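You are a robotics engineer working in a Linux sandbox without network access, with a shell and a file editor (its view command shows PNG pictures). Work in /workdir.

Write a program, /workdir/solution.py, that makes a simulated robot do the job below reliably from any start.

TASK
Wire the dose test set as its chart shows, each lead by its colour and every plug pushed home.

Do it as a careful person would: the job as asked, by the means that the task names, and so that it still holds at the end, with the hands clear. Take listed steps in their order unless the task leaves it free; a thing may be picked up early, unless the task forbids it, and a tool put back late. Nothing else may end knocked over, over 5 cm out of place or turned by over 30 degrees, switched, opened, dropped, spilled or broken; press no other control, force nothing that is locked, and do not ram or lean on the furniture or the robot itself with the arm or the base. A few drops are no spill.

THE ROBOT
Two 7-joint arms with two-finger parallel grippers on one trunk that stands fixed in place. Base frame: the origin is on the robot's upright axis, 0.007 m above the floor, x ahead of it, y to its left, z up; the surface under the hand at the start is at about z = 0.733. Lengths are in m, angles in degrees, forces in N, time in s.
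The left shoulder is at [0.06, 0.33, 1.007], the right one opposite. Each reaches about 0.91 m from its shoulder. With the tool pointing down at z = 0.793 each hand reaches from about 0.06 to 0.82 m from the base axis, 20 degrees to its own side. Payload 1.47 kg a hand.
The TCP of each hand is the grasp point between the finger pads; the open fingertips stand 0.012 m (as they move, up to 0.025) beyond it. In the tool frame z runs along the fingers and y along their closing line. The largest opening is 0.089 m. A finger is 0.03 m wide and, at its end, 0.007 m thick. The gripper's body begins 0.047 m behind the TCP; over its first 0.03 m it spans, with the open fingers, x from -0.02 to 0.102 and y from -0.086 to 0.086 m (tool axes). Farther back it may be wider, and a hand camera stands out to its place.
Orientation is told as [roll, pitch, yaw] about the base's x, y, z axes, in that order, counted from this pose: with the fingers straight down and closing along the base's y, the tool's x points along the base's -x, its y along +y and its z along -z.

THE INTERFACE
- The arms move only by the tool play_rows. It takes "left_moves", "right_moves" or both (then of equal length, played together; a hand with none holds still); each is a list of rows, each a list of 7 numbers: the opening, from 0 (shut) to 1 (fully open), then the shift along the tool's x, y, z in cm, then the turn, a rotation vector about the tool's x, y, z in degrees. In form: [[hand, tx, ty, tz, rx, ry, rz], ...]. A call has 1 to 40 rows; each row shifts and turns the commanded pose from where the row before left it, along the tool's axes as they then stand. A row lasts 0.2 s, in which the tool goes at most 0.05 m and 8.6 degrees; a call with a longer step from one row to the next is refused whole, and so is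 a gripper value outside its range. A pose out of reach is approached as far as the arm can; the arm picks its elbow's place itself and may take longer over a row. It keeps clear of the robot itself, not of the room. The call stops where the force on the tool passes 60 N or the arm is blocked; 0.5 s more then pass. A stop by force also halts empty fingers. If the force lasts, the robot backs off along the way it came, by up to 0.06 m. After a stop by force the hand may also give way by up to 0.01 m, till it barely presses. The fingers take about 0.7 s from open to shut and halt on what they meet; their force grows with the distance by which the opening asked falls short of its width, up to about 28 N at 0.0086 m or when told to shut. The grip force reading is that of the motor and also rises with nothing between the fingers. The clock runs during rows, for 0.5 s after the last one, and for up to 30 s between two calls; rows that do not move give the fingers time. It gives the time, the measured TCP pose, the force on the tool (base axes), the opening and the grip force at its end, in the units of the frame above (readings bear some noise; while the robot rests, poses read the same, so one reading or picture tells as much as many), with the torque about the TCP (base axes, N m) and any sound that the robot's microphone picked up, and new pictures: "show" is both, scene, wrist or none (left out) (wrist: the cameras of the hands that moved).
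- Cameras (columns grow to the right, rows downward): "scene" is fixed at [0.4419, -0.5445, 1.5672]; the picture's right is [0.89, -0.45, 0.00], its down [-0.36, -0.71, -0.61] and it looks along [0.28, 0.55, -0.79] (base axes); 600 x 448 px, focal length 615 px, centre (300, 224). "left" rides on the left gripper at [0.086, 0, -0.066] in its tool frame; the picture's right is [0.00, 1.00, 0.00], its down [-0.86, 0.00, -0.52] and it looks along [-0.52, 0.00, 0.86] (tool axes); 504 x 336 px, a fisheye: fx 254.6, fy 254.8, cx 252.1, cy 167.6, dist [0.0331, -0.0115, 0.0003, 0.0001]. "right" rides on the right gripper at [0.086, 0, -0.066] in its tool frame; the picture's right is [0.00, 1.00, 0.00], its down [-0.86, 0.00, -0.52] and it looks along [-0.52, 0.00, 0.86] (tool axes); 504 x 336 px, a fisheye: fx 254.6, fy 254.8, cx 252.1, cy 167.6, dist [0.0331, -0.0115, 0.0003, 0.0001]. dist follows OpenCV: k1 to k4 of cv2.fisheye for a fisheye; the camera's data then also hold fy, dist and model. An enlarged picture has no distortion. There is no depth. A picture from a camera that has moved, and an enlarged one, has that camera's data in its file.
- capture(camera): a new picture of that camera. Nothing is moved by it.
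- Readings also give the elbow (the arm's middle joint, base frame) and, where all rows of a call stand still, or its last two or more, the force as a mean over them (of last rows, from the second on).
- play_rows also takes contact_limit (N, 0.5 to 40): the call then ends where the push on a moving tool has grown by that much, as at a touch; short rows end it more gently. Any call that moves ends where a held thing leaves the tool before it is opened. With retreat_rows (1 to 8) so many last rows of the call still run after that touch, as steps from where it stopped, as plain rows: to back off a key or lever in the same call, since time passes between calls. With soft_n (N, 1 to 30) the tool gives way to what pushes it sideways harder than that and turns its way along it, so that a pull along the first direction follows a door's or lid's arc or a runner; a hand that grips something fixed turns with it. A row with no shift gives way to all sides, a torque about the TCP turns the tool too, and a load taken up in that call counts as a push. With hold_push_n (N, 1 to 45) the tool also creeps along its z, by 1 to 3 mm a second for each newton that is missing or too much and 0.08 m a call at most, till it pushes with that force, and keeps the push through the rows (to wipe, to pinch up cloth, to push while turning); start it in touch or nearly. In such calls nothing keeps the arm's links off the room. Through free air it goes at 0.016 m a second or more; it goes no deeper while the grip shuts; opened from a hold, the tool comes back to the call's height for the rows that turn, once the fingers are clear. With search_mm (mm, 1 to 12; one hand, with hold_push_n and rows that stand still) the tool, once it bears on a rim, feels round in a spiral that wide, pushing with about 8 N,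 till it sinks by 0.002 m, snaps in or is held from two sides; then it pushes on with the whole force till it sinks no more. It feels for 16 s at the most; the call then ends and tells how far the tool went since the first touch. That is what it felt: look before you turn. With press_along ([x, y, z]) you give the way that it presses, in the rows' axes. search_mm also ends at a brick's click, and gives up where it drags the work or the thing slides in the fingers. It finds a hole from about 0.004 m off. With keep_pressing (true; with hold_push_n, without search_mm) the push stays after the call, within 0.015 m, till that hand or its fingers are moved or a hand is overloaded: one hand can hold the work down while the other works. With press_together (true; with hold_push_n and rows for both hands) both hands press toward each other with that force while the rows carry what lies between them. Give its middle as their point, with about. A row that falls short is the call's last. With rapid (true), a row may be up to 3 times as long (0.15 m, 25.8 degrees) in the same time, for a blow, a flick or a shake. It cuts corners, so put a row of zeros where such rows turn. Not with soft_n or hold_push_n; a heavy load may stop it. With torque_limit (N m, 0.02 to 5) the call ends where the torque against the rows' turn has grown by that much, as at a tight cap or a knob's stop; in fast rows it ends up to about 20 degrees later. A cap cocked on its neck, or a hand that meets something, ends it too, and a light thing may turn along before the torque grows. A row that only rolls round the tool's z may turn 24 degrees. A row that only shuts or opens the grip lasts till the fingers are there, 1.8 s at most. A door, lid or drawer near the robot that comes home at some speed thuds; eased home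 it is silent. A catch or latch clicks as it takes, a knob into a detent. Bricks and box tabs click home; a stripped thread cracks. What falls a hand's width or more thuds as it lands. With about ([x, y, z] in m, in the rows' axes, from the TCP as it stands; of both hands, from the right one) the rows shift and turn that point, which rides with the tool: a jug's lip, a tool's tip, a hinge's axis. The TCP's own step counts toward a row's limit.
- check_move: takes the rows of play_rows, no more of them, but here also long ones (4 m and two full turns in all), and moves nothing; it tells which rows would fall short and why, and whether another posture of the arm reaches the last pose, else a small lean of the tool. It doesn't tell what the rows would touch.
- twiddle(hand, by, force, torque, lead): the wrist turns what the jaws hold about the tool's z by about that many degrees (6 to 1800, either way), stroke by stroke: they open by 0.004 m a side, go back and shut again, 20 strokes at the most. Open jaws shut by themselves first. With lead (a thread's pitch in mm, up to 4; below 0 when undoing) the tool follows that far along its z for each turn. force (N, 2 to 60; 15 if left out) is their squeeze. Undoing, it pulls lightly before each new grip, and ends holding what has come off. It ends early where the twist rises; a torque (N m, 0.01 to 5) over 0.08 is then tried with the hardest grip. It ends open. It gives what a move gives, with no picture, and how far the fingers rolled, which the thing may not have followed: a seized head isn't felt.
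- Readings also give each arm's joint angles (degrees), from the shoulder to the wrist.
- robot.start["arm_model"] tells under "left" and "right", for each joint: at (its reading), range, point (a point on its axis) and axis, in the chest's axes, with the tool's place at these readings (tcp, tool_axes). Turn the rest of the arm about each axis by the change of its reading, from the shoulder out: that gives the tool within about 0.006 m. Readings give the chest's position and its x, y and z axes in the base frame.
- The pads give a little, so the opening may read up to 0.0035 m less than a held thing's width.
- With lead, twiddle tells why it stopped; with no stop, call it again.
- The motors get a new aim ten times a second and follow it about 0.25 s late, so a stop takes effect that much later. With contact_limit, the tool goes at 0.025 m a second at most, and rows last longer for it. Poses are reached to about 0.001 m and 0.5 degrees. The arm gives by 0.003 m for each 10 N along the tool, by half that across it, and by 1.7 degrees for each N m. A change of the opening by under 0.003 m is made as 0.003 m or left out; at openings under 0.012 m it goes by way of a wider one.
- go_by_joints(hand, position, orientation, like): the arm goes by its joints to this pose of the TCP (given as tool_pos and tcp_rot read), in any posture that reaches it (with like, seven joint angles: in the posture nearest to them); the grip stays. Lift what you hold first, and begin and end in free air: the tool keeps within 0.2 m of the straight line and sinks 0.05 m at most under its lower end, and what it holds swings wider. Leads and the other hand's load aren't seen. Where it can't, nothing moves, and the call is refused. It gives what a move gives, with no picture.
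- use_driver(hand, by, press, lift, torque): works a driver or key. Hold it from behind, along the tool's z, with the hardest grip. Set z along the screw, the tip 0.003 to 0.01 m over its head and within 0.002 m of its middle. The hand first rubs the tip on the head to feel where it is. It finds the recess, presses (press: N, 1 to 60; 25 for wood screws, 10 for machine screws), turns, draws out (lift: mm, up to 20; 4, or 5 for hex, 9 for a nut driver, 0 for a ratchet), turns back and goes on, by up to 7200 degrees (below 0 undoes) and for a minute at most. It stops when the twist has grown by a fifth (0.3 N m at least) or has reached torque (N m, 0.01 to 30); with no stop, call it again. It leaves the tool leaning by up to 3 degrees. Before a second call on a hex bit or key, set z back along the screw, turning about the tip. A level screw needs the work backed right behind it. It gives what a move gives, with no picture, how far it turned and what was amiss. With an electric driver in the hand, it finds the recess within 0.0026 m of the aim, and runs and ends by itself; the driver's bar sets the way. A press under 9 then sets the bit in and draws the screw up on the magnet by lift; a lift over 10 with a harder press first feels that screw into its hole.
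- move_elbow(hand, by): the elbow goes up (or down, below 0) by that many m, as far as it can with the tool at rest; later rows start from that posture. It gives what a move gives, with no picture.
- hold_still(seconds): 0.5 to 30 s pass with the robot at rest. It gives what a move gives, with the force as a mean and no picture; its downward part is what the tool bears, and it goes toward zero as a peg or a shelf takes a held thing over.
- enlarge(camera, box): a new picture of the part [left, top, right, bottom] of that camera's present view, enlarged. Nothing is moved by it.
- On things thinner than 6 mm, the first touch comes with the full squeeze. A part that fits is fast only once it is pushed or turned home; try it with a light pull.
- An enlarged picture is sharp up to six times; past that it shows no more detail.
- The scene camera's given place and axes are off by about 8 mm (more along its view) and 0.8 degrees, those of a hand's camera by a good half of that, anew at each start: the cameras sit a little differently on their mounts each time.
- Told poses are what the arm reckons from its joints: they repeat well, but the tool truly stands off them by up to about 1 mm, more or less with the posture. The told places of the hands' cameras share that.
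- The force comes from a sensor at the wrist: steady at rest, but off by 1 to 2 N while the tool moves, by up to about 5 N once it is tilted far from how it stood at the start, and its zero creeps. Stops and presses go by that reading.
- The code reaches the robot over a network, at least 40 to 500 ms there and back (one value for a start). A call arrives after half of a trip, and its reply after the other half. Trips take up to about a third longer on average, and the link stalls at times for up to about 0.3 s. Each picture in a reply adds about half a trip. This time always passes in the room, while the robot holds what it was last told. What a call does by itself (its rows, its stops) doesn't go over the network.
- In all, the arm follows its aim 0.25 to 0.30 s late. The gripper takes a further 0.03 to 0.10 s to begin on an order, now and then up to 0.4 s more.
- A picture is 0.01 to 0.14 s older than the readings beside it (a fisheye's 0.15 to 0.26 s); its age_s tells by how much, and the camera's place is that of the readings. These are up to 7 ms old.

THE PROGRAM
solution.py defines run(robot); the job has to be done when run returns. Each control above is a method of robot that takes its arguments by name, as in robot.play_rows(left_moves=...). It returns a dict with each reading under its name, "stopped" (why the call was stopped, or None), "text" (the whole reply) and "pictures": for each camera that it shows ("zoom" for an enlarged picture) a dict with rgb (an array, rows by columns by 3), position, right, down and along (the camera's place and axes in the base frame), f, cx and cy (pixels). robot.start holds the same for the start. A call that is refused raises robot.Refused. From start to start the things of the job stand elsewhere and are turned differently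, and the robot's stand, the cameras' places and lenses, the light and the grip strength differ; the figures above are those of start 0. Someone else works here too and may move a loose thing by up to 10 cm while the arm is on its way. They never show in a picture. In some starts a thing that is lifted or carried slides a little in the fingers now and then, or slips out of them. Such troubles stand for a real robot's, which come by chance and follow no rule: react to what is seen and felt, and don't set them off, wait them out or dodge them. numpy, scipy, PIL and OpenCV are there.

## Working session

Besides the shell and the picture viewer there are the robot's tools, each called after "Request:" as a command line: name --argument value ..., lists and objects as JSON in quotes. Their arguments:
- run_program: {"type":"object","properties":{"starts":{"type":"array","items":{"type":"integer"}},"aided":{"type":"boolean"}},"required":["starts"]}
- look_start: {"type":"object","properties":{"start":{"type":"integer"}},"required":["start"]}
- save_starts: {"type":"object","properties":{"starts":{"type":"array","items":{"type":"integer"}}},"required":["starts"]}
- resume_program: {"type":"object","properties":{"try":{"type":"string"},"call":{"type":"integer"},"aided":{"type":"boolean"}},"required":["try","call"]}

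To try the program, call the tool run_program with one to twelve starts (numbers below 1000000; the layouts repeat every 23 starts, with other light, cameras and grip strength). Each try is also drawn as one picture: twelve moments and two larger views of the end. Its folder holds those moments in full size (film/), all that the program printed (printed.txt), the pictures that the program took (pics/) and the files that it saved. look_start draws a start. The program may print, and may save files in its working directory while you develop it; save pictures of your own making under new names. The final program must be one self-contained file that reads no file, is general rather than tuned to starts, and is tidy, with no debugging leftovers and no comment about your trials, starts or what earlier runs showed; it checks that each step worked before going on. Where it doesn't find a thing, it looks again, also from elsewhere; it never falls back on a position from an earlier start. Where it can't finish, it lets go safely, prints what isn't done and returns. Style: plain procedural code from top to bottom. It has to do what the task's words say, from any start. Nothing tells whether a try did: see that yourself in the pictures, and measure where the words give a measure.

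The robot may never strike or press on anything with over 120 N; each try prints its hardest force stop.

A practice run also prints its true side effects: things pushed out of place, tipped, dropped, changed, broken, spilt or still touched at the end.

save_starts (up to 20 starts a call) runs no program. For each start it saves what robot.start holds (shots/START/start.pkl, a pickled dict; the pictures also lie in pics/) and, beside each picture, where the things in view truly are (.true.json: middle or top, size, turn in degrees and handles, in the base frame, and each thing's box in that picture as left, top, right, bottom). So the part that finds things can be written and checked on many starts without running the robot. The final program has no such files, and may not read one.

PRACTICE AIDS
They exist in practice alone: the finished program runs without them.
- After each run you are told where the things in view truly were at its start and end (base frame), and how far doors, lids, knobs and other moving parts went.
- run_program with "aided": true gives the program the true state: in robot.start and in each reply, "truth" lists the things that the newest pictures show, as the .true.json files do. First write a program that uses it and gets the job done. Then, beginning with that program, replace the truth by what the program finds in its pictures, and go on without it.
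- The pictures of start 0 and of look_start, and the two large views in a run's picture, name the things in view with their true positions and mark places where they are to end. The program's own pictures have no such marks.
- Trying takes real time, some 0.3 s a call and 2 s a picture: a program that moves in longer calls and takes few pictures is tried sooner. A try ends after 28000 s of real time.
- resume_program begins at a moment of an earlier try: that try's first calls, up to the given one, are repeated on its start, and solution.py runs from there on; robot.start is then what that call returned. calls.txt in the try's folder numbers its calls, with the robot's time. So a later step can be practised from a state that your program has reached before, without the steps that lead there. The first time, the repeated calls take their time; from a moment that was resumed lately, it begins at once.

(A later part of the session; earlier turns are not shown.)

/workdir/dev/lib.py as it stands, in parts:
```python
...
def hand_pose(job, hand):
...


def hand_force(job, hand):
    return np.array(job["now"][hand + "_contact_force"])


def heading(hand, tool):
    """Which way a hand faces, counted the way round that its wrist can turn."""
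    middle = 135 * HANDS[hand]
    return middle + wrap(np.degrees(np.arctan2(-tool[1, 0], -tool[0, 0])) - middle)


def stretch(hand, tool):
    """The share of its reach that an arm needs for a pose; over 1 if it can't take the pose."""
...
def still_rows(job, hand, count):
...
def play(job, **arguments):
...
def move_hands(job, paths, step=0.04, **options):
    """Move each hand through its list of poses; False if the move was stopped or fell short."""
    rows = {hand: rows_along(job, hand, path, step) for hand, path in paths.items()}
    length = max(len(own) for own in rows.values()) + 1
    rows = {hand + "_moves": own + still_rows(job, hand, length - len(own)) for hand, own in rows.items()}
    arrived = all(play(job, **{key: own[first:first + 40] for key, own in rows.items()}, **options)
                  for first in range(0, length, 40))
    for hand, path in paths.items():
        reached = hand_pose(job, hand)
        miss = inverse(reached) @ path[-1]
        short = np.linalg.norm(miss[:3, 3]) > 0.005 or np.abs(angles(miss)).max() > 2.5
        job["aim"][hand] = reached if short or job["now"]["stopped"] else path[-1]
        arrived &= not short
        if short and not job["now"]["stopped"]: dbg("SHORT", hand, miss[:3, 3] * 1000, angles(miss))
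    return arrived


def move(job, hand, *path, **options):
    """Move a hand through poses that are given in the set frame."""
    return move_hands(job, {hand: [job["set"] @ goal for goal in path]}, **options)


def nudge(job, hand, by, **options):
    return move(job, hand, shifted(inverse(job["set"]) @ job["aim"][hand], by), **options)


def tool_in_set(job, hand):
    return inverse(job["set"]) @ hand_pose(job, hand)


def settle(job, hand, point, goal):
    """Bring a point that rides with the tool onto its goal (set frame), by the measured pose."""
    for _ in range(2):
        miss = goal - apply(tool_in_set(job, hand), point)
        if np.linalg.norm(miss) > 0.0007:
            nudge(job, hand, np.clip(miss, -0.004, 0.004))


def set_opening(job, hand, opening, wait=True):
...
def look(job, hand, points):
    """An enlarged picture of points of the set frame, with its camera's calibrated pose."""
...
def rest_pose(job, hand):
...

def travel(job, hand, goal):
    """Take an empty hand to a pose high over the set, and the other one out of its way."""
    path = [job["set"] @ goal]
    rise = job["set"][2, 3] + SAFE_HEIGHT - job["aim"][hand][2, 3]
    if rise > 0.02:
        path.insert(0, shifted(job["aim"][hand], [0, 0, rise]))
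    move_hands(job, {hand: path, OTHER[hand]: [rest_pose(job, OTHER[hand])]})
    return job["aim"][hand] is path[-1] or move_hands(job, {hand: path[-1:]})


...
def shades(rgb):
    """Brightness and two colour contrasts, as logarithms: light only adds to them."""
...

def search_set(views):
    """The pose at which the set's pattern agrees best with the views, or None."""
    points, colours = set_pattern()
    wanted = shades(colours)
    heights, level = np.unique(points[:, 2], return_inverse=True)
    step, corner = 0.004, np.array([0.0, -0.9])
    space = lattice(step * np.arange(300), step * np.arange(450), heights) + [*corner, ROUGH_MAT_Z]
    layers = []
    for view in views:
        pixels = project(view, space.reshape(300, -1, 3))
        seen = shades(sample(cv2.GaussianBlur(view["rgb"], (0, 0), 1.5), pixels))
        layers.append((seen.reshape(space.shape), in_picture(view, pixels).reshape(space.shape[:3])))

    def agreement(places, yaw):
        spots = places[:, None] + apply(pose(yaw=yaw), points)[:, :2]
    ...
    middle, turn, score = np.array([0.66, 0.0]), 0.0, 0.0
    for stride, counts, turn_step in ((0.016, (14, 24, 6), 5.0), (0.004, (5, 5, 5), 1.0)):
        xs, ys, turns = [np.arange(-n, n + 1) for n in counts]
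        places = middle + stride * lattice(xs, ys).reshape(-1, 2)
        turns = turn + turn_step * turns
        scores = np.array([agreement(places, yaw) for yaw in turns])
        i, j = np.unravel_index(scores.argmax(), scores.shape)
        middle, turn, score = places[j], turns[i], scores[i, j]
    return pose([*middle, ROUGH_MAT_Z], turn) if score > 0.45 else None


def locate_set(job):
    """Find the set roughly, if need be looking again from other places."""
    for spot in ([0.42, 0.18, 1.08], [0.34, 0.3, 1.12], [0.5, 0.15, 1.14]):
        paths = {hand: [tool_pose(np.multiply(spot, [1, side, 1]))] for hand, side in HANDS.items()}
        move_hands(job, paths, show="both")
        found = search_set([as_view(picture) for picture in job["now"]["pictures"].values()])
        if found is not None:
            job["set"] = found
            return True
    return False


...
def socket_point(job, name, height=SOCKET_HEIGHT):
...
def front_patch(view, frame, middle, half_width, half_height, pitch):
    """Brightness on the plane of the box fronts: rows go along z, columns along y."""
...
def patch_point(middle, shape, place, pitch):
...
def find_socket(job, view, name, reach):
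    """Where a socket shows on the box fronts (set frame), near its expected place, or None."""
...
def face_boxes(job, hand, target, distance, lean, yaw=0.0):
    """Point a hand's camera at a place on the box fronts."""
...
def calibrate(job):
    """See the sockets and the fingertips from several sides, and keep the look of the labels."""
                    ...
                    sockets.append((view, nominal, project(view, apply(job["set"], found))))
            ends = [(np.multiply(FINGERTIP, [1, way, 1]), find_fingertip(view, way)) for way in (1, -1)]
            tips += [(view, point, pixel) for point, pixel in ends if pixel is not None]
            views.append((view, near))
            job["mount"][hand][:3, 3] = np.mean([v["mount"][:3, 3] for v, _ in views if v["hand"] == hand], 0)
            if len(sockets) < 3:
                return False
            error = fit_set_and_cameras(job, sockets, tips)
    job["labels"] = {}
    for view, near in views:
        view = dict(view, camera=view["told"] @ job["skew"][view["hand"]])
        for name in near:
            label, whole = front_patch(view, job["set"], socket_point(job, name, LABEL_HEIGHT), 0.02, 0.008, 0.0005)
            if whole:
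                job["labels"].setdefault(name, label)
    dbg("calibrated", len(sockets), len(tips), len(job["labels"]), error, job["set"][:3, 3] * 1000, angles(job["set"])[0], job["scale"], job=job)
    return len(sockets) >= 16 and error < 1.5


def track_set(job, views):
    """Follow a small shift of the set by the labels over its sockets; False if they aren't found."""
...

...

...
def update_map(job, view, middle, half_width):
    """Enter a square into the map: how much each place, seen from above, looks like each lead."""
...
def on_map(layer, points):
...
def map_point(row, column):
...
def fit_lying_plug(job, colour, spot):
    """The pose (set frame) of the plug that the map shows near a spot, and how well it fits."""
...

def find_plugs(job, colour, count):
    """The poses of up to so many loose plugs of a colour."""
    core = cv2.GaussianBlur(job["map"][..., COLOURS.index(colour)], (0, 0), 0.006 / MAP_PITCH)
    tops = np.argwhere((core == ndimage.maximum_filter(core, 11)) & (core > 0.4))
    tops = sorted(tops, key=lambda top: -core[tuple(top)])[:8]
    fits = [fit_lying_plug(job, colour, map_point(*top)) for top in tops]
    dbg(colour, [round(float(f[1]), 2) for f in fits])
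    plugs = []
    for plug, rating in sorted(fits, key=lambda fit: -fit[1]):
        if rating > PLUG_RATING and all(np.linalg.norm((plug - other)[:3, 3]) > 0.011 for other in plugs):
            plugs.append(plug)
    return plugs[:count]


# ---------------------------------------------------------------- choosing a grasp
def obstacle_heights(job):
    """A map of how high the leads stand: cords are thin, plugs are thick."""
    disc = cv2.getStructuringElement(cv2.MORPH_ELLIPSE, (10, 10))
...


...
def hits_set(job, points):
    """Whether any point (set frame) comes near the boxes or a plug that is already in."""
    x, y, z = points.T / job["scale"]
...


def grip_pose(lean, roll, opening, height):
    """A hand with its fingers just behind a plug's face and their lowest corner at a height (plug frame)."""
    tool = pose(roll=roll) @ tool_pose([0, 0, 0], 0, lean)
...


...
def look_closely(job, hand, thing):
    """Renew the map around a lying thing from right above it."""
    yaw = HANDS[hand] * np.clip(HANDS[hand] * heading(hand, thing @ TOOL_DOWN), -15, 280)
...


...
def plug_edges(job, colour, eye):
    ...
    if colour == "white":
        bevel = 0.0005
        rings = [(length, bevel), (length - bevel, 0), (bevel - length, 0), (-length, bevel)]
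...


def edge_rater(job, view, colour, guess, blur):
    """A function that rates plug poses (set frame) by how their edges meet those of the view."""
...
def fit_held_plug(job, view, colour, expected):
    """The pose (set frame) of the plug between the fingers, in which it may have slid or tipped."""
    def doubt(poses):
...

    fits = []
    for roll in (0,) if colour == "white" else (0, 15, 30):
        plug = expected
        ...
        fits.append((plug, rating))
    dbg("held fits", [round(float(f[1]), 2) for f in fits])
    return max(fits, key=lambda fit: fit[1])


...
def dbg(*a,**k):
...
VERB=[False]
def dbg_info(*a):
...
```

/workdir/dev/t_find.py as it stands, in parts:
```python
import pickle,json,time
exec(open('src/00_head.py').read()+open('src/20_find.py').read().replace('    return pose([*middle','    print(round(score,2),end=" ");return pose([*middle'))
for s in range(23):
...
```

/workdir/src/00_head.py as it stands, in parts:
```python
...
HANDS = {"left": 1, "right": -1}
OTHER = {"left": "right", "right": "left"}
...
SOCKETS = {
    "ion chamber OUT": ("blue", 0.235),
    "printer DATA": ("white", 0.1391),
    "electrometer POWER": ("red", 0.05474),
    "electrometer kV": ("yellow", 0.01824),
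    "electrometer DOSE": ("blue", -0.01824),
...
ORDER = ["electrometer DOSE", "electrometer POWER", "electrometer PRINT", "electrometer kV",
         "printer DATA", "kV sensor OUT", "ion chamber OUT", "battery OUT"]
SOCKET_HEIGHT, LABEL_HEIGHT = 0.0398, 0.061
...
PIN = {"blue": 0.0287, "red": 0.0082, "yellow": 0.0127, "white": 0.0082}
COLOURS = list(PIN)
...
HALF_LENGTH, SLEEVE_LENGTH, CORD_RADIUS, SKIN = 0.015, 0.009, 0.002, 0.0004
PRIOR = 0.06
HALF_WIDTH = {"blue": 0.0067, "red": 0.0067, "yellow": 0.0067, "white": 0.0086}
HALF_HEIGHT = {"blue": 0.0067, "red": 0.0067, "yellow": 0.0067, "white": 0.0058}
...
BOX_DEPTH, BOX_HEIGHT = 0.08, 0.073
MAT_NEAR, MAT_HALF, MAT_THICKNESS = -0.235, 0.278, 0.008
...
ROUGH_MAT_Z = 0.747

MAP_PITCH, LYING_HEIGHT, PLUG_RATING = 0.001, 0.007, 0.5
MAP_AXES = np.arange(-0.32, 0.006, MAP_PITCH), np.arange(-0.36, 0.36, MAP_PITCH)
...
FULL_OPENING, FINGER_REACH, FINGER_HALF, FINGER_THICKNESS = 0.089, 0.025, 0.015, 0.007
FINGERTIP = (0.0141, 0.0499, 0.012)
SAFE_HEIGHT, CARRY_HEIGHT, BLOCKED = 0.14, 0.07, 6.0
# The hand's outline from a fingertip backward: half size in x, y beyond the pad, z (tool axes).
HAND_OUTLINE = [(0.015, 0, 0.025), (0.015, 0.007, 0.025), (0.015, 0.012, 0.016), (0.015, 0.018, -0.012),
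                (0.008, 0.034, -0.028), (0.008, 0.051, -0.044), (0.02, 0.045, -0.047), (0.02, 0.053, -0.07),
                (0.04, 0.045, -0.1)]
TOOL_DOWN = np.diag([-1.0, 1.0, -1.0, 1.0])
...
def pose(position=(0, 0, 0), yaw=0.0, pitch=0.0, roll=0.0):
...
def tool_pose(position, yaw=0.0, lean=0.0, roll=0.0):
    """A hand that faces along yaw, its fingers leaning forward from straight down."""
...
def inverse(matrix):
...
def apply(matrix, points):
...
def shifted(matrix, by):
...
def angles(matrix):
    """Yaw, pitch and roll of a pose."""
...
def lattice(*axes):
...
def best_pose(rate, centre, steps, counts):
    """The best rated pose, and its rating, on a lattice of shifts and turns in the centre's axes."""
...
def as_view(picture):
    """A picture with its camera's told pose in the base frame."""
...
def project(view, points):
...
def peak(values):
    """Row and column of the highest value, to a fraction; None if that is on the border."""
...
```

View /workdir/view/show.png

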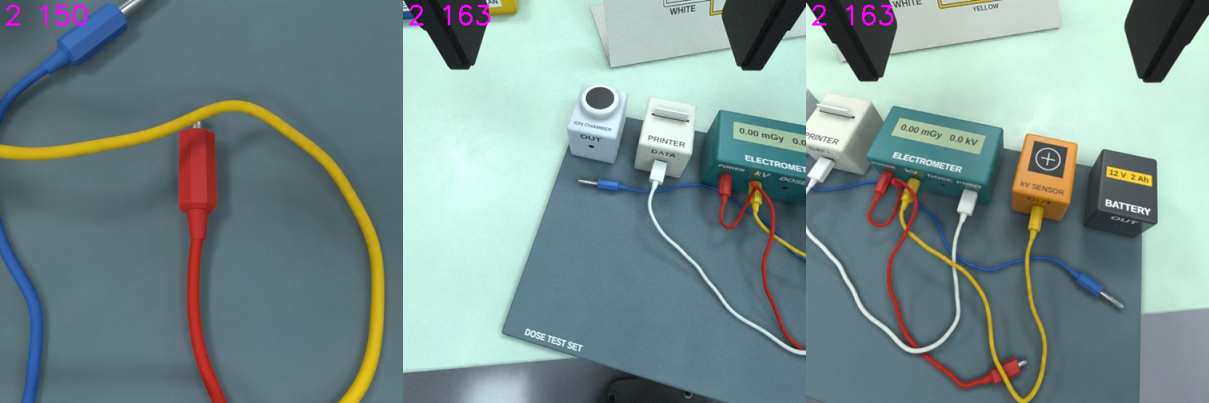

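```bash
cd /workdir; cp -r src dev/src_008; python3 - <<'E'
import re
def sub(path, old, new):
    s=open(path).read(); assert s.count(old)==1,(path,old[:50],s.count(old)); open(path,'w').write(s.replace(old,new))
def cut(path, start, end, new):
    s=open(path).read(); i=s.index(start); j=s.index(end,i) if end else len(s); open(path,'w').write(s[:i]+new+s[j:])
open('dev/ed.py','w').write('''def sub(path, old, new):
    path='/workdir/src/'+path; s=open(path).read(); assert s.count(old)==1,(path,old[:60],s.count(old)); open(path,'w').write(s.replace(old,new))
def cut(path, start, end, new):
    path='/workdir/src/'+path; s=open(path).read(); i=s.index(start); j=s.index(end,i+1) if end else len(s); open(path,'w').write(s[:i]+new+s[j:])
''')
sub('src/00_head.py','''         "printer DATA", "kV sensor OUT", "ion chamber OUT", "battery OUT"]''','''         "ion chamber OUT", "battery OUT", "printer DATA", "kV sensor OUT"]''')
sub('src/00_head.py','\nPRIOR = 0.06','')
sub('src/00_head.py','SAFE_HEIGHT, CARRY_HEIGHT, BLOCKED = 0.14, 0.07, 6.0','CARRY_HEIGHT, HOVER_HEIGHT, CLEAR_HEIGHT, SURVEY_HEIGHT = 0.072, 0.14, 0.21, 0.315\nPUSHES = (14, 20, 26, 32, 38, 44)\nBLOCKED = 3.5')
sub('src/55_held.py','PRIOR *','0.06 *')
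sub('src/55_held.py','else (0, 15, 30)','else range(0, 45, 9)')
sub('src/55_held.py','bevel = 0.0005','bevel = 0.0007')
sub('src/55_held.py','''    dbg("held fits", [round(float(f[1]), 2) for f in fits])
''','')
open('src/55_held.py','a').write('''

def plug_gap(job, hand, name):
    """Look at a socket: how far its plug stands off the panel, or None if no plug shows there."""
    colour, socket = SOCKETS[name][0], socket_point(job, name)
    view = look(job, hand, socket + [[-0.055, 0, 0], [0, 0, 0.036]])
    label = find_label(job, view, name, 0.004)
    if label is not None:
        socket = socket + label - socket_point(job, name, LABEL_HEIGHT)
    face, body = pose(socket - [0.008, 0, 0]), pose([-HALF_LENGTH * job["scale"], 0, 0])
    for blur, steps, counts in ((0.0007, [0.001, 0.0007, 0, 0, 2, 2], [10, 2, 0, 0, 4, 4]),
                                (0.0003, [0.0002, 0.0002, 0, 0, 0.7, 0.7], [6, 3, 0, 0, 3, 3])):
        rate = edge_rater(job, view, colour, face @ body, blur)
        face, rating = best_pose(lambda faces: rate(faces @ body), face, steps, counts)
    dbg("gap", name, label is not None, (socket[0] - face[0, 3]) * 1000, angles(face)[:2], rating, view=view, name=name, job=job, plug=face @ body)
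    return socket[0] - face[0, 3] if rating > EDGE_RATING else None
''')
sub('src/00_head.py','MAP_PITCH, LYING_HEIGHT, PLUG_RATING = 0.001, 0.007, 0.5','PLUG_RATING, EDGE_RATING = 0.55, 0.55\nMAP_PITCH, LYING_HEIGHT = 0.001, 0.007')

cut('src/10_move.py','    for hand, path in paths.items():\n        reached','def move(job','''    for hand, path in paths.items():
        reached = hand_pose(job, hand)
        miss = inverse(reached) @ path[-1]
        if arrived and np.linalg.norm(miss[:3, 3]) > 0.005: dbg("SHORT", hand, miss[:3, 3] * 1000, angles(miss))  # dbg
        arrived &= np.linalg.norm(miss[:3, 3]) < 0.012 and np.abs(angles(miss)).max() < 3
        # The commanded pose isn't told: it lies between the one asked for and the measured one.
        share = 0.6 if arrived else 0.0
        job["aim"][hand] = reached @ pose(share * miss[:3, 3], *share * angles(miss))
    return arrived


''')
cut('src/10_move.py','def nudge(','def tool_in_set','''def feel(job, hand, goal, **options):
    """Move slowly and stop at a touch. A first stop may be the sensor's noise, so it is tried again."""
    return any(move(job, hand, goal, contact_limit=6, **options) for _ in range(2))


def aim_in_set(job, hand, by=(0, 0, 0)):
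    return shifted(inverse(job["set"]) @ job["aim"][hand], by)


''')
sub('src/10_move.py','nudge(job, hand, np.clip(miss, -0.004, 0.004))','move(job, hand, aim_in_set(job, hand, np.clip(0.85 * miss, -0.005, 0.005)))')
cut('src/10_move.py','def hand_force','def heading','''def hand_force(job, hand):  # dbg
    return np.array(job["now"][hand + "_contact_force"])  # dbg


def hand_opening(job, hand):
    return job["now"][hand + "_opening"]


''')
cut('src/10_move.py','def travel(',None,'''def travel(job, hand, goal):
    """Take a hand to a pose high over the set, and the other one out of its way."""
    paths = {hand: [job["set"] @ goal], OTHER[hand]: [rest_pose(job, OTHER[hand])]}
    return move_hands(job, paths) or move(job, hand, goal)
''')

cut('src/30_cal.py','    job["labels"] = {}','    dbg("calibrated"','''    job["labels"] = {}
    for view, near in views:
        view = dict(view, camera=view["told"] @ job["skew"][view["hand"]])
        for name in near:
            found = find_socket(job, view, name, 0.003)
            offset = 0 if found is None else found - socket_point(job, name)
            middle = socket_point(job, name, LABEL_HEIGHT) + offset
            label, whole = front_patch(view, job["set"], middle, 0.02, 0.008, 0.0005)
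            if whole:
                job["labels"].setdefault(name, label)
''')
sub('src/30_cal.py','return len(sockets) >= 16 and error < 1.5','return len(sockets) >= 16 and len(job["labels"]) == len(SOCKETS) and error < 1')
cut('src/30_cal.py','def track_set',None,'''def find_label(job, view, name, reach):
    """Where the label over a socket shows on the box fronts (set frame), or None."""
    def strokes(patch):
        return cv2.GaussianBlur(patch, (0, 0), 1.2) - cv2.GaussianBlur(patch, (0, 0), 6, sigmaY=1.2)

    pitch, middle = 0.0005, socket_point(job, name, LABEL_HEIGHT)
    if not front_patch(view, job["set"], middle, 0.02, 0.008, 0.004)[1]:
        return None
    patch, _ = front_patch(view, job["set"], middle, 0.02 + reach, 0.008 + reach, pitch)
    match = cv2.matchTemplate(strokes(patch), strokes(job["labels"][name]), cv2.TM_CCOEFF_NORMED)
    place = peak(match)
    if place is None or match.max() < 0.6:
        return None
    return patch_point(middle, match.shape, place, pitch)


def track_set(job, views, reach=0.014):
    """Follow a small shift of the set by the labels over its sockets; False if they aren't found."""
    frame = job["set"]
    labels = [(view, name, find_label(job, view, name, reach)) for view in views for name in SOCKETS]
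    sightings = [(view, socket_point(job, name, LABEL_HEIGHT), project(view, apply(frame, found)))
                 for view, name, found in labels if found is not None]
    if len(sightings) < 3:
        dbg("NOTRACK", len(sightings))
        return False

    def moved(x):
        return frame @ pose([0.005 * x[0], 0.005 * x[1], 0], x[2])

    def misses(x):
        return np.array([project(view, apply(moved(x), point)) - pixel for view, point, pixel in sightings])

    fit = least_squares(lambda x: misses(x).ravel(), np.zeros(3), loss="soft_l1")
    agreeing = np.linalg.norm(misses(fit.x), axis=1) < 2.5
    points = np.array([point for _, point, _ in sightings])
    dbg("track", len(sightings), fit.x * [5, 5, 1], agreeing.sum())
    if agreeing.sum() < max(3, len(sightings) / 2):
        return False
    if np.abs(apply(moved(fit.x), points) - apply(frame, points)).max() > 0.0025:
        job["set"] = moved(fit.x)
    return True


def follow_set(job, views):
    """Make sure of the set's pose, searching for it anew if it has been moved; False if it is lost."""
    if track_set(job, views):
        return True
    wide = [as_view(job["robot"].capture(camera=view["hand"])["pictures"][view["hand"]]) for view in views]
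    wide = [dict(whole, camera=whole["told"] @ job["skew"][view["hand"]]) for whole, view in zip(wide, views)]
    found = search_set(wide, job["set"][2, 3], job["scale"])
    dbg("SEARCHED", found is not None and (found[:3, 3] * 1000, angles(found)[0]), views=wide, job=job)
    if found is not None:
        job["set"] = found
        track_set(job, views, 0.03)
    return False
''')
sub('src/20_find.py','def search_set(views):','def search_set(views, mat_height, scale):')
sub('src/20_find.py','    wanted = shades(colours)\n','    points, wanted = scale * points, shades(colours)\n')
sub('src/20_find.py','[*corner, ROUGH_MAT_Z]','[*corner, mat_height]')
sub('src/20_find.py','[*middle, ROUGH_MAT_Z]','[*middle, mat_height]')
sub('src/20_find.py','''found = search_set([as_view(picture) for picture in job["now"]["pictures"].values()])''','''found = search_set([as_view(picture) for picture in job["now"]["pictures"].values()], ROUGH_MAT_Z, 1.0)''')
cut('src/40_map.py','def find_plugs',None,'''def find_plugs(job, colour, count):
    """The likeliest poses of up to so many loose plugs of a colour."""
    core = cv2.GaussianBlur(job["map"][..., COLOURS.index(colour)], (0, 0), 0.006 / MAP_PITCH)
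    tops = np.argwhere((core == ndimage.maximum_filter(core, 11)) & (core > 0.3))
    tops = sorted(tops, key=lambda top: -core[tuple(top)])[:8]
    fits = [fit_lying_plug(job, colour, map_point(*top)) for top in tops]
    dbg(colour, [round(float(f[1]), 2) for f in fits])
    plugs = []
    for plug, rating in sorted(fits, key=lambda fit: -fit[1]):
        taken = plugs + job["mistaken"][colour]
        if rating > 0.3 and all(np.linalg.norm((plug - other)[:3, 3]) > 0.011 for other in taken):
            plugs.append(plug)
    return plugs[:count]
''')
E
cat > src/50_grasp.py <<'E'


# ---------------------------------------------------------------- choosing a grasp

def obstacle_heights(job):
    """A map of how high the leads stand: cords are thin, plugs are thick."""
    disc = cv2.getStructuringElement(cv2.MORPH_ELLIPSE, (10, 10))
    bulk = cv2.morphologyEx(job["map"], cv2.MORPH_OPEN, disc).max(-1)
    return 0.0045 * job["map"].max(-1) ** 2 + 0.009 * bulk ** 2


def hand_points(opening):
    outline = np.array(HAND_OUTLINE) + [0, opening / 2, 0]
    outline = np.r_[outline, (outline[1:] + outline[:-1]) / 2]
    camera = lattice([0.069, 0.103], [-0.017, 0.017], [-0.083, -0.049]).reshape(-1, 3)
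    return np.concatenate([outline * [x, y, 1] for x in (1, -1) for y in (1, -1)] + [camera])


def hits_set(job, points):
    """Whether any point (set frame) comes near the boxes or a plug that is already in."""
    x, y, z = points.T / job["scale"]
    hit = (np.abs(y) < MAT_HALF) & (x > -0.003) & (z < BOX_HEIGHT + np.where(x > 0.012, 0.018, 0.004))
    for name in job["entered"]:
        hit |= (x > -0.05) & (np.abs(y - SOCKETS[name][1]) < 0.013) & (z < SOCKET_HEIGHT + 0.011)
    return hit.any()


def grip_pose(lean, roll, opening, height):
    """A hand with its fingers just behind a plug's face and their lowest corner at a height (plug frame)."""
    tool = pose(roll=roll) @ tool_pose([0, 0, 0], 0, lean)
    outer = opening / 2 + FINGER_THICKNESS
    corners = apply(tool, lattice([-FINGER_HALF, FINGER_HALF], [-outer, outer], [FINGER_REACH]).reshape(-1, 3))
    rise = height - corners[:, 2].min()
    return shifted(tool, [HALF_LENGTH - 0.0055 - corners[:, 0].max(), -rise * np.tan(np.radians(roll)), rise])


def seat_pose(job, name):
    return pose(socket_point(job, name) - [HALF_LENGTH * job["scale"], 0, 0])


def possible_grasps(job, heights, thing, half_width, rolls, least_hold):
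    """The ways in which a hand can get its fingers round a lying plug or cord, each with a cost."""
    grasps = []
    strip = lattice(np.arange(-0.023, 0.012, 0.001), np.arange(-0.025, 0.0255, 0.001), [0])[:, :, 0]
    around = on_map(heights, apply(thing, strip)) * (np.abs(strip[..., 1]) > half_width + 0.002)
    choices = lattice([2, 8, 14, 22, 30], np.union1d(rolls, np.negative(rolls)), [0.004, 0.002], [0, 0.004])
    for lean, roll, gap, clearance in choices.reshape(-1, 4):
        opening = 2 * (half_width + gap)
        grip = grip_pose(lean, roll, opening, clearance - thing[2, 3])
        edge = apply(grip, lattice(np.linspace(FINGER_HALF, -FINGER_HALF, 16), [0], [FINGER_REACH])[:, 0, 0])
        top = min(1.4 * half_width, 0.0095) - thing[2, 3]
        hold = np.clip((top - edge[:, 2]) / min(half_width, 0.0056), 0, 1).mean()
        tool = thing @ grip
        if hold < least_hold or hits_set(job, apply(tool, hand_points(opening))):
            continue
        sole = thing[2, 3] + np.interp(strip[..., 0], edge[:, 0], edge[:, 2])
        sole = sole + strip[..., 1] * np.tan(np.radians(roll)) + 0.0007
        under = np.abs(strip[..., 1]) < opening / 2 + FINGER_THICKNESS + 0.0005
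        crowding = np.sum(np.maximum(around - sole, 0) ** 2 * under) / 0.0005
        cost = crowding + 0.4 / hold + abs(lean - 8) / 100 + abs(roll) / 20 + 0.3 * (gap < 0.003) + 50 * clearance
        for hand in HANDS:
            needed = stretch(hand, job["set"] @ tool)
            if needed < 1:
                grasps.append({"cost": cost + 0.3 * needed + 8 * max(needed - 0.94, 0), "hand": hand,
                               "tool": tool, "grip": grip, "opening": opening, "roll": roll})
                grasps[-1]["info"] = dbg_info(lean, roll, gap * 1000, clearance * 1000, hold, crowding, needed)
    return grasps


def cheapest(plans):
    return min(plans, key=lambda plan: plan["cost"], default={"cost": np.inf})


def plan_plug(job, name, plug):
    """The best firm grasp of a plug; "serves" tells whether that hand can also put it into the socket."""
    colour = SOCKETS[name][0]
    rolls = (0, 4) if colour == "white" else (0, 4, 7)
    plans = possible_grasps(job, obstacle_heights(job), plug, HALF_WIDTH[colour] * job["scale"], rolls, 0.5)
    for plan in plans:
        hand, at_socket = plan["hand"], seat_pose(job, name) @ plan["grip"]
        needed = stretch(hand, job["set"] @ at_socket)
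        turn = abs(heading(hand, plan["tool"]) - heading(hand, at_socket))
        plan["serves"] = needed < 1 and HANDS[hand] * SOCKETS[name][1] > -0.1
        plan["cost"] += (8 * max(needed - 0.94, 0) if plan["serves"] else 1.5) + turn / 400 + (turn > 200)
    return cheapest(plans)


def free_spot(job, near, rows, room):
    """A bare place on the mat, within a range of x, not far from a point."""
    spots = lattice(np.arange(*rows, 0.004), np.arange(-0.24, 0.241, 0.004), [0])[:, :, 0] * job["scale"]
    crowding = on_map(cv2.GaussianBlur(obstacle_heights(job), (0, 0), room / MAP_PITCH), spots)
    cost = 100 * crowding + np.linalg.norm((spots - near)[..., :2], axis=-1)
    return spots[np.unravel_index(cost.argmin(), cost.shape)]


# ---------------------------------------------------------------- taking and laying down

def look_over(job, places):
    """Look over the mat with hands at places along the row, and renew the map; False if the set is lost."""
    for hand in places:
        set_opening(job, hand, FULL_OPENING, wait=False)
    for back in (0.174, 0.174, 0.21, 0.15):
        move_hands(job, {hand: [job["set"] @ tool_pose([-back, along, SURVEY_HEIGHT])]
                         for hand, along in places.items()})
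        views = [look(job, hand, lattice([-0.3, 0.07], [along - 0.2, along + 0.2], [0]))
                 for hand, along in places.items()]
        dbg("survey" if len(places) > 1 else "side", views=views, job=job)
        if follow_set(job, views):
            for view, along in zip(views, places.values()):
                update_map(job, view, [-0.16, 1.2 * along], 0.185)
            return True
    return False


def look_closely(job, hand, thing):
    """Renew the map around a lying thing from right above it."""
    yaw = HANDS[hand] * np.clip(HANDS[hand] * heading(hand, thing @ TOOL_DOWN), -15, 280)
    stances = [pose([*thing[:2, 3], 0], way) @ tool_pose([0.025 - 0.0015 * lean, 0, HOVER_HEIGHT], 0, lean)
               for way in (yaw, 0) for lean in (0, 10, 20, 30)]
    travel(job, hand, min(stances, key=lambda stance: max(stretch(hand, job["set"] @ stance), 0.97)))
    view = look(job, hand, apply(thing, lattice([-0.06, 0.06], [-0.06, 0.06], [0])))
    dbg("close", view=view, thing=thing, job=job)
    update_map(job, view, thing[:2, 3], 0.06)


def rise_clear(job, hand):
    """Take an empty hand up out of the cords' reach. If one holds it, slacken it and shake it off."""
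    for turn in (25, -25, 50, -50):
        start = aim_in_set(job, hand)
        if feel(job, hand, shifted(start, [0, 0, max(CLEAR_HEIGHT - start[2, 3], 0)])):
            return
        caught = aim_in_set(job, hand)
        dbg("HOOKED", caught[:3, 3] * 1000, hand_force(job, hand))
        slack = np.clip([-0.07 - caught[0, 3], -0.3 * caught[1, 3], 0.12 - caught[2, 3]], -0.04, [0.04, 0.04, 0])
        feel(job, hand, shifted(caught, slack))
        set_opening(job, hand, FULL_OPENING if turn > 0 else 0.02)
        feel(job, hand, aim_in_set(job, hand) @ pose(yaw=-HANDS[hand] * turn))


def let_go(job, hand):
    """Open the fingers a little and draw them out the way they came."""
    if job["grip"][hand] == 0:
        set_opening(job, hand, hand_opening(job, hand) + 0.009)
    start = aim_in_set(job, hand)
    feel(job, hand, shifted(start, -0.025 * start[:3, 2]))
    rise_clear(job, hand)


def lower_fingers(job, plan):
    """Lower the open fingers round a lying thing; False if they don't get down."""
    hand, tool, tip = plan["hand"], plan["tool"], [0, 0, FINGER_REACH]
    up = np.cross(tool[:3, 1], np.cross([0, 0, 1], tool[:3, 1]))
    above = shifted(tool, 0.018 * up)
    set_opening(job, hand, plan["opening"], wait=False)
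    if travel(job, hand, shifted(above, [0, 0, HOVER_HEIGHT - 0.015 - above[2, 3]])) and feel(job, hand, above):
        settle(job, hand, tip, apply(above, tip))
        feel(job, hand, aim_in_set(job, hand, -0.0185 * up), step=0.003)
    early = (tool_in_set(job, hand) - tool)[2, 3]
    dbg("down", early * 1000, hand_force(job, hand)[2], bool(job["now"]["stopped"]))
    return early < 0.003 or apply(tool_in_set(job, hand), tip)[2] < 0.006


def take(job, plan, colour, plug):
    """Grip a lying plug and note how it should sit in the hand; False if it isn't between the fingers."""
    hand = plan["hand"]
    if not lower_fingers(job, plan):
        return False
    set_opening(job, hand, 0)
    held = inverse(tool_in_set(job, hand)) @ plug
    job["held"] = pose(held[:3, 3] * [1, 0, 1], 0, np.degrees(np.arctan2(-held[2, 0], held[0, 0])))
    dbg("closed", hand_opening(job, hand) * 1000, hand_force(job, hand)[2])
    return holds(job, hand, colour)


def holds(job, hand, colour):
    return -0.0022 < hand_opening(job, hand) - 2 * HALF_WIDTH[colour] * job["scale"] < 0.0018


def carry(job, hand, goal):
    """Lift the held plug over the other leads and bring it above a goal; False if it is lost or caught."""
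    start = aim_in_set(job, hand) @ job["held"]
    path = [shifted(start, [0, 0, max(0.03 - start[2, 3], 0)])]
    path += [shifted(end, [min(-0.09 - end[0, 3], 0), 0, CARRY_HEIGHT - end[2, 3]]) for end in (start, goal)]
    arrived = move(job, hand, *[plug @ inverse(job["held"]) for plug in path], contact_limit=8)
    dbg("carried", arrived, job["now"]["stopped"], hand_opening(job, hand), hand_force(job, hand))
    return arrived


def lay_down(job, hand, spot):
    """Put the held plug on the mat, at the spot if it gets there."""
    carry(job, hand, spot)
    plug = tool_in_set(job, hand) @ job["held"]
    feel(job, hand, aim_in_set(job, hand, [0, 0, LYING_HEIGHT + 0.001 - plug[2, 3]]))


def cord_grasps(job, heights, colour, near):
    """Ways to pinch a lead's cord, the cheaper the nearer they are to a point."""
    layer, plans = job["map"][..., COLOURS.index(colour)], []
    cord = np.array([map_point(*place) for place in np.argwhere((layer > 0.7) & (heights < 0.006))]).reshape(-1, 3)
    cord = cord[np.linalg.norm(cord - near, axis=1) > 0.03]
    for point in cord[np.argsort(np.linalg.norm(cord - near, axis=1))[40:700:30]]:
        piece = cord[np.linalg.norm(cord - point, axis=1) < 0.012]
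        way = np.linalg.svd(piece - piece.mean(0), full_matrices=False)[2][0]
        for turn in (0, 180):
            thing = pose(piece.mean(0), np.degrees(np.arctan2(way[1], way[0])) + turn) @ pose([0.005, 0, 0])
            plans += [dict(plan, cost=plan["cost"] + 20 * np.linalg.norm(point - near), way=point - near)
                      for plan in possible_grasps(job, heights, thing, 2 * CORD_RADIUS, (0, 4), 0.6)]
    return plans


def draw_clear(job, colour, plug, by_cord):
    """Slide a plug that can't be gripped well where it lies to a free place, by its body or its cord."""
    heights, middle = obstacle_heights(job), plug[:3, 3]
    plans = cord_grasps(job, heights, colour, middle)
    for turn in () if by_cord else (0, 180):
        thing = plug @ pose(yaw=turn) @ pose([0.004, 0, 0])
        for plan in possible_grasps(job, heights, thing, HALF_WIDTH[colour] * job["scale"], range(0, 21, 4), 0.25):
            # Fingers that stand aslant would squeeze the plug out: they stay open and push it sideways.
            aslant = abs(plan["roll"]) > 7
            plans.append(dict(plan, way=-np.copysign(aslant, plug[0, 1]) * plug[:3, 1]))
    plan = cheapest(plans)
    dbg("draw", colour, plan["cost"], plan.get("hand"), plan.get("info"), plan.get("way", np.zeros(3)) * 100)
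    if plan["cost"] == np.inf:
        return
    hand = plan["hand"]
    if lower_fingers(job, plan):
        if abs(plan["roll"]) <= 7:
            set_opening(job, hand, 0)
        way = plan["way"] / max(np.linalg.norm(plan["way"]), 0.001)
        shift = free_spot(job, middle + 0.05 * way, (-0.19, -0.074), 0.012) - middle
        dbg("shift", shift * 1000, hand_opening(job, hand) * 1000)
        feel(job, hand, aim_in_set(job, hand, [*shift[:2], 0.005 if job["grip"][hand] == 0 else 0.001]))
    let_go(job, hand)
E
cat > src/60_plug.py <<'E'


# ---------------------------------------------------------------- plugging in

def hold_set_down(job, hand, name):
    """Press the free hand on a bare place of the mat, so that a push at a socket can't shift the set."""
    along = SOCKETS[name][1] * job["scale"] + 0.18 * HANDS[hand]
    if not look_over(job, {hand: along}):
        return False
    spot = free_spot(job, [-0.2, along, 0], (-0.218, -0.16), 0.01)
    set_opening(job, hand, 0, wait=False)
    if move(job, hand, tool_pose(spot + [0, 0, 0.11])):
        feel(job, hand, tool_pose(spot + [0, 0, FINGER_REACH]))
    height = tool_in_set(job, hand)[2, 3] - FINGER_REACH
    if height < 0.006:
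        play(job, **{hand + "_moves": still_rows(job, hand, 6)}, hold_push_n=25, keep_pressing=True)
    dbg("brace", spot[:2] * 1000, height * 1000, hand_force(job, hand)[2])
    return True


def lift_off_set(job, hand):
    job["aim"][hand] = hand_pose(job, hand)
    rise_clear(job, hand)


def press(job, hand, force, rows, **options):
    """Push toward the boxes with a force."""
    way = (job["set"][:3, 0] @ hand_pose(job, hand)[:3, :3]).tolist()
    play(job, **{hand + "_moves": still_rows(job, hand, rows)}, hold_push_n=force, press_along=way, **options)
    job["aim"][hand] = hand_pose(job, hand)
    say(job, hand, "search" if "search_mm" in options else "push %d" % force)  # dbg


def held_gap(job, hand):
    """How far the held plug's face should be from the box fronts."""
    return -(tool_in_set(job, hand) @ job["held"])[0, 3] - HALF_LENGTH * job["scale"]


def push_home(job, hand):
    """Push ever harder, giving way to the sides, until the plug snaps in or the fingers slide on."""
    for force in PUSHES:
        if job["snapped"] or held_gap(job, hand) < -0.004:
            break
        press(job, hand, force, 8, soft_n=2)
    press(job, hand, 1, 6, soft_n=2)


def line_up(job, hand, name):
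    """See how the held plug sits and bring its pin right before the socket; False if that can't be done."""
    colour, seat = SOCKETS[name][0], seat_pose(job, name)
    pin = PIN[colour] * job["scale"]
    waiting, tip = shifted(seat, [-pin - 0.012, 0, -0.01]), [HALF_LENGTH + pin, 0, 0]
    for _ in range(3):
        feel(job, hand, waiting @ inverse(job["held"]))
        if not holds(job, hand, colour):
            return False
        view = look(job, hand, [apply(waiting, [-0.03, 0, -0.008]), socket_point(job, name, LABEL_HEIGHT)])
        tool = inverse(job["set"]) @ view["told"] @ inverse(job["mount"][hand])
        plug, rating = fit_held_plug(job, view, colour, tool @ job["held"])
        socket = find_socket(job, view, name, 0.005)
        dbg("inhand", rating, (plug - tool @ job["held"])[:3, 3] * 1000, angles(plug)[1], None if socket is None else (socket - socket_point(job, name))[1:] * 1000, view=view, held=job["held"], name=name, job=job)
        if rating > EDGE_RATING:
            job["held"] = inverse(tool) @ plug
        at_socket = seat @ inverse(job["held"])
        if hits_set(dict(job, entered=()), apply(at_socket, hand_points(hand_opening(job, hand))) - [0.002, 0, 0]):
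            dbg("SLID")
            return False
        if socket is not None:
            before = shifted(seat, socket - socket_point(job, name) - [pin + 0.004, 0, 0])
            arrived = feel(job, hand, before @ inverse(job["held"]), step=0.005)
            settle(job, hand, apply(job["held"], tip), apply(before, tip))
            job["dbg_seat"] = shifted(before, [pin + 0.004, 0, 0])  # dbg
            return arrived
        waiting = shifted(waiting, [-0.008, 0, 0])
    return False


def plug_in(job, hand, name):
    """Put the held plug into its socket and push it home; False if the pin doesn't go in."""
    pin = PIN[SOCKETS[name][0]] * job["scale"]
    feel(job, hand, shifted(seat_pose(job, name), [-pin - 0.016, 0, 0.03]) @ inverse(job["held"]))
    for attempt in range(3):
        if not line_up(job, hand, name):
            break
        say(job, hand, "aligned")  # dbg
        move(job, hand, aim_in_set(job, hand, [held_gap(job, hand) - 0.002, 0, 0]), step=0.002, contact_limit=5)
        say(job, hand, "contact")  # dbg
        press(job, hand, 8, 8, soft_n=2)
        if attempt > 0 and held_gap(job, hand) > pin - 0.003:
            press(job, hand, 8, 5, search_mm=3)
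        if job["snapped"] or held_gap(job, hand) < pin - 0.003:
            push_home(job, hand)
            return True
        feel(job, hand, aim_in_set(job, hand, [-0.012, 0, 0]))
    return False


def push_from_behind(job, hand, name, gap):
    """Push on the back of a plug that is only part of the way in, with the fingers round its sleeve."""
    plug = shifted(seat_pose(job, name), [-gap, 0, 0])
    grips = [pose([0.002 - 2 * HALF_LENGTH, 0, 0]) @ grip_pose(lean, 0, 0.018, -0.005) for lean in (0, 8, 16, 24)]
    grip = min(grips, key=lambda grip: max(stretch(hand, job["set"] @ plug @ grip), 0.95))
    job["held"] = pose([0.003, 0, 0]) @ inverse(grip)
    job["dbg_seat"] = seat_pose(job, name)  # dbg
    if lower_fingers(job, {"hand": hand, "tool": plug @ grip, "opening": 0.018}):
        set_opening(job, hand, 0.0085)
        if hold_set_down(job, OTHER[hand], name):
            press(job, hand, 6, 8, soft_n=2)
            push_home(job, hand)
        set_opening(job, hand, 0.018)
E
cat > src/90_main.py <<'E'


# ---------------------------------------------------------------- the job

def loose_plugs(job):
    """The plugs that lie about, by the socket that each is to go into."""
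    plugs = {}
    for colour in COLOURS:
        names = [name for name in SOCKETS if SOCKETS[name][0] == colour and name not in job["entered"]]
        found = sorted(find_plugs(job, colour, len(names)) if names else [], key=lambda plug: -plug[1, 3])
        if len(found) < len(names) and found and found[0][1, 3] < 0:
            names.reverse()
        plugs.update(zip(names, found))
    return plugs


def plugs_covered(job, name, plugs):
    """How many other loose plugs the cord would hang over, once this socket is filled."""
    ends = [SOCKETS[end][1] for end in job["entered"] | {name} if SOCKETS[end][0] == SOCKETS[name][0]]
    return sum(min(ends) - 0.04 < plug[1, 3] < max(ends) + 0.04 and plug[0, 3] > np.ptp(ends) / 2 - 0.275
               for other, plug in plugs.items() if other != name)


def choose_socket(job, plugs, plans):
    def rank(name):
        cost = plans[name]["cost"] if plans[name]["cost"] < BLOCKED else 1 + 3 * (SOCKETS[name][0] != "blue")
        return cost + 0.25 * ORDER.index(name) + 1.5 * plugs_covered(job, name, plugs) + 0.4 * job["tries"][name]

    return min(plugs, key=rank)


def check_socket(job, hand, name, snapped):
    """Note whether a socket's plug is in and whether it is home. One that has snapped gets the benefit of doubt."""
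    gap = plug_gap(job, hand, name)
    job["entered"].discard(name)
    job["home"].discard(name)
    if gap is not None:
        job["entered"].add(name)
        if gap < (0.0025 if snapped else 0.0005):
            job["home"].add(name)
    return gap


def leave_socket(job, hand, name):
    let_go(job, hand)
    lift_off_set(job, OTHER[hand])
    face_socket(job, hand, name)
    check_socket(job, hand, name, job["snapped"])
    dbg("seated", job["snapped"], name in job["home"])


def face_socket(job, hand, name):
    set_opening(job, hand, FULL_OPENING, wait=False)
    face_boxes(job, hand, socket_point(job, name), 0.2, 15)


def wire_one(job, name, rough, plan):
    """Take a plug and put it into its socket; where that can't be done yet, lay it out better."""
    colour = SOCKETS[name][0]
    look_closely(job, plan.get("hand", "left" if rough[1, 3] > 0 else "right"), rough)
    plug, rating = fit_lying_plug(job, colour, rough[:3, 3])
    plan = plan_plug(job, name, plug)
    dbg("plug", name, rating, plug[:2, 3] * 1000, angles(plug)[0], plan["cost"], plan.get("hand"), plan.get("info"), plug=plug, name=name, job=job)
    if rating < PLUG_RATING:
        job["mistaken"][colour].append(rough)
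        return
    if plan["cost"] > BLOCKED or job["tries"][name] % 3 == 0:
        draw_clear(job, colour, plug, by_cord=job["tries"][name] % 3 == 0)
        return
    hand = plan["hand"]
    if take(job, plan, colour, plug):
        spot = pose(free_spot(job, [-0.12, 0.6 * SOCKETS[name][1], 0], (-0.19, -0.09), 0.014))
        if plan["serves"] and not carry(job, hand, seat_pose(job, name)):
            spot = plug
        elif plan["serves"]:
            if hold_set_down(job, OTHER[hand], name) and plug_in(job, hand, name):
                leave_socket(job, hand, name)
                return
            lift_off_set(job, OTHER[hand])
            move_hands(job, {OTHER[hand]: [rest_pose(job, OTHER[hand])]})
        if hand_opening(job, hand) > CORD_RADIUS:
            lay_down(job, hand, spot)
    let_go(job, hand)


def finish_one(job, name):
    """Push home a plug that is only part of the way in."""
    hand = "left" if SOCKETS[name][1] > 0 else "right"
    face_socket(job, hand, name)
    gap = check_socket(job, hand, name, False)
    dbg("plug", "finish", name)
    if gap is not None and name not in job["home"]:
        push_from_behind(job, hand, name, gap)
        leave_socket(job, hand, name)


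def wire_set(job):
    for _ in range(16):
        if not look_over(job, {hand: 0.15 * side for hand, side in HANDS.items()}):
            return
        if len(job["home"]) == len(SOCKETS):
            for name, (_, along) in SOCKETS.items():
                check_socket(job, "left" if along > 0 else "right", name, True)
            if len(job["home"]) == len(SOCKETS):
                return
        job["snapped"] = False
        unfinished = [name for name in ORDER if name in job["entered"] - job["home"] and job["pushes"][name] < 2]
        plugs = loose_plugs(job)
        if unfinished:
            job["pushes"][unfinished[0]] += 1
            finish_one(job, unfinished[0])
        elif plugs:
            plans = {name: plan_plug(job, name, plug) for name, plug in plugs.items()}
            dbg("plans", {name.split()[-1] if "elec" in name else name[:3]: round(float(plan["cost"]), 1) for name, plan in plans.items()}, plugs=plugs, job=job)
            name = choose_socket(job, plugs, plans)
            job["tries"][name] += 1
            wire_one(job, name, plugs[name], plans[name])
        else:
            return


def run(robot):
    job = {"robot": robot, "now": robot.start, "scale": 1.0, "entered": set(), "home": set(), "snapped": False}
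    job["aim"] = {hand: hand_pose(job, hand) for hand in HANDS}
    job["grip"] = {hand: 1.0 for hand in HANDS}
    job["lens"] = {hand: as_view(robot.start["pictures"][hand]) for hand in HANDS}
    job["mount"] = {hand: inverse(job["aim"][hand]) @ job["lens"][hand]["told"] for hand in HANDS}
    job["skew"] = {hand: np.eye(4) for hand in HANDS}
    job["map"] = np.zeros((len(MAP_AXES[0]), len(MAP_AXES[1]), len(COLOURS)), np.float32)
    job["mistaken"] = {colour: [] for colour in COLOURS}
    job["tries"], job["pushes"] = dict.fromkeys(SOCKETS, 0), dict.fromkeys(SOCKETS, 0)
    if any(locate_set(job) and calibrate(job) for _ in range(3)):
        wire_set(job)
    print("not done:", [name for name in SOCKETS if name not in job["home"]], sum(job["tries"].values()), sum(job["pushes"].values()))
E
cat >> dev/debug_tail.py <<'E'
def say(job, hand, what):
    P = tool_in_set(job, hand) @ job["held"]
    dbg(what, (P - job["dbg_seat"])[:3, 3] * 1000, angles(P), hand_force(job, hand) @ job["set"][:3, :3], job["now"].get("heard"), (job["now"]["stopped"] or "")[28:70], held=job["held"])
E
sh dev/mk.sh; python3 dev/inhand1.py runs/008_start* | grep -E " w | b "
cat > dev/t_gap.py <<'E'
from inhand1 import *
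import lib
VERB[0]=True
ims=[]
for d in sys.argv[1:]:
    log,D=pickle.load(open(d+'/log.pkl','rb'))
    for n,tag,x in D:
        if tag not in('seated','gap'): continue
        lib.look=lambda *a: x['view']
        print(d[-2:],n,end=''); plug_gap(x['job'],None,x['name'])
E
python3 dev/t_gap.py runs/008_start* | sed -E 's/([0-9]\.[0-9]{2})[0-9]+/\1/g'
```

```text
rt0 73 b r 1.02 mv [-0.3 -0.2 -0.3] [-0.  0.] err [-1.5  1.8  1.2] 0 0.1
rt0 99 w l 1.06 mv [ 0.2  0.3 -0.5] [-0.5  0.8] err [-0.5 -0.7 -0. ] 0 0.4
rt0 133 b l 1.14 mv [-0.2  0.   0.4] [-0.   0.4] err [-0.  -0.9  0.5] 0 0.5
rt0 157 w r 1.08 mv [ 1.1  0.3 -1.4] [-0.   0.2] err [-1.4  1.5  1. ] 0 0.1
rt1 30 w r 1.15 mv [-0.8  0.4 -1.2] [-0.5 -0.4] err [-0.1 -0.6 -1. ] 0 -0.3
rt1 100 b r 1.04 mv [-0.8 -0.1 -0.6] [-0.5  0. ] err [ 0.3 -1.  -0.1] 0 -0.0
rt1 146 w l 1.08 mv [ 0.1  0.3 -1.9] [-0.5  0.4] err [ 0.2 -0.4  0.8] 0 -0.1
rt1 193 b l 0.81 mv [-1.6  0.3 -1.8] [0.  1.8] err [-0.3 -0.2  0.5] 2 1.7
rt2 29 w r 1.12 mv [-0.4  0.4 -1.8] [-0.5  1. ] err [ 0.4 -0.9 -0.8] 0 0.8
rt2 105 w l 1.08 mv [ 0.9  0.4 -3. ] [-0.5  0. ] err [-0.7 -0.3  0.8] 0 -0.4
rt3 50 w r 1.05 mv [ 0.7  0.3 -2.9] [-0.5  0. ] err [-2.  -1.4  0.4] 0 0.0
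rt3 97 w l 1.03 mv [-0.8  0.  -2.7] [0. 0.] err [-1.1  0.8  0.5] -1 -0.6
rt3 174 b l 0.81 mv [-1.2 -0.3 -1.9] [0. 0.] err [-1.2  1.7  0.5] -1 -0.4
rt3 196 b l 0.85 mv [-4.  -0.5 -0.5] [ 0. 12.] err [ 2.5  0.5 -1.6] 12 12.0
t0 39   dbg gap electrometer POWER False 1.59 [0.  2.7] 1.28
t0 60   dbg gap electrometer kV False -0.59 [-0.7  1.3] 1.31
t0 85   dbg gap electrometer DOSE False 0.0 [0.7 2. ] 1.02
t0 107   dbg gap printer DATA False 0.80 [0. 4.] 1.16
t0 145   dbg gap ion chamber OUT False -0.59 [0.  1.3] 1.21
t0 169   dbg gap electrometer PRINT False 0.99 [2.  7.3] 1.24
t0 199   dbg gap kV sensor OUT False -1.19 [0.7 1.3] 1.21
t0 223   dbg gap battery OUT False -0.80 [0.7 2.7] 1.28
t1 38   dbg gap electrometer PRINT False 1.19 [0.7 6. ] 1.20
t1 65   dbg gap electrometer POWER False 2.80 [-1.4  4.6] 1.25
t1 88   dbg gap kV sensor OUT False 0.19 [0. 2.] 1.08
t1 109   dbg gap electrometer DOSE False 0.19 [0. 2.] 0.90
t1 132   dbg gap electrometer kV False -0.79 [-0.7  0.6] 1.32
t1 157   dbg gap printer DATA False -2.19 [-1.3  4.7] 1.12
t1 181   dbg gap battery OUT False -0.81 [-1.4 10.1] 0.95
t1 203   dbg gap ion chamber OUT False 9.19 [-0.6 10.1] 0.81
t2 39   dbg gap electrometer PRINT True 0.80 [-0.7  5.3] 1.23
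t2 64   dbg gap electrometer POWER True 0.60 [-2.7 -0.1] 1.30
t2 92   dbg gap electrometer kV True 2.39 [-0.6  1.9] 1.19
t2 119   dbg gap printer DATA False -3.18 [-5.3  8. ] 1.16
t2 145   dbg gap kV sensor OUT True 0.80 [0.7 3.3] 1.09
t3 38   dbg gap electrometer POWER True -1.00 [ 0.7 -3.9] 1.12
t3 60   dbg gap electrometer PRINT True -0.79 [-1.4  3.3] 1.21
t3 83   dbg gap electrometer kV True 0.60 [0.7 1.3] 1.26
t3 105   dbg gap printer DATA True 0.99 [1.3 4.7] 1.16
t3 126   dbg gap kV sensor OUT True 0.39 [0.  2.7] 1.11
t3 148   dbg gap battery OUT True -0.00 [-0.6  2. ] 1.28
t3 182   dbg gap ion chamber OUT False -1.69 [9.5 7.3] 0.22
t3 208   dbg gap electrometer DOSE True 3.72 [-10.2   6.5] 0.20Traceback (most recent call last):
  File "<stdin>", line 148, in <module>
  File "<stdin>", line 3, in sub
AssertionError: ('src/20_find.py', 'found = search_set([as_view(picture) for picture i', 0)
```

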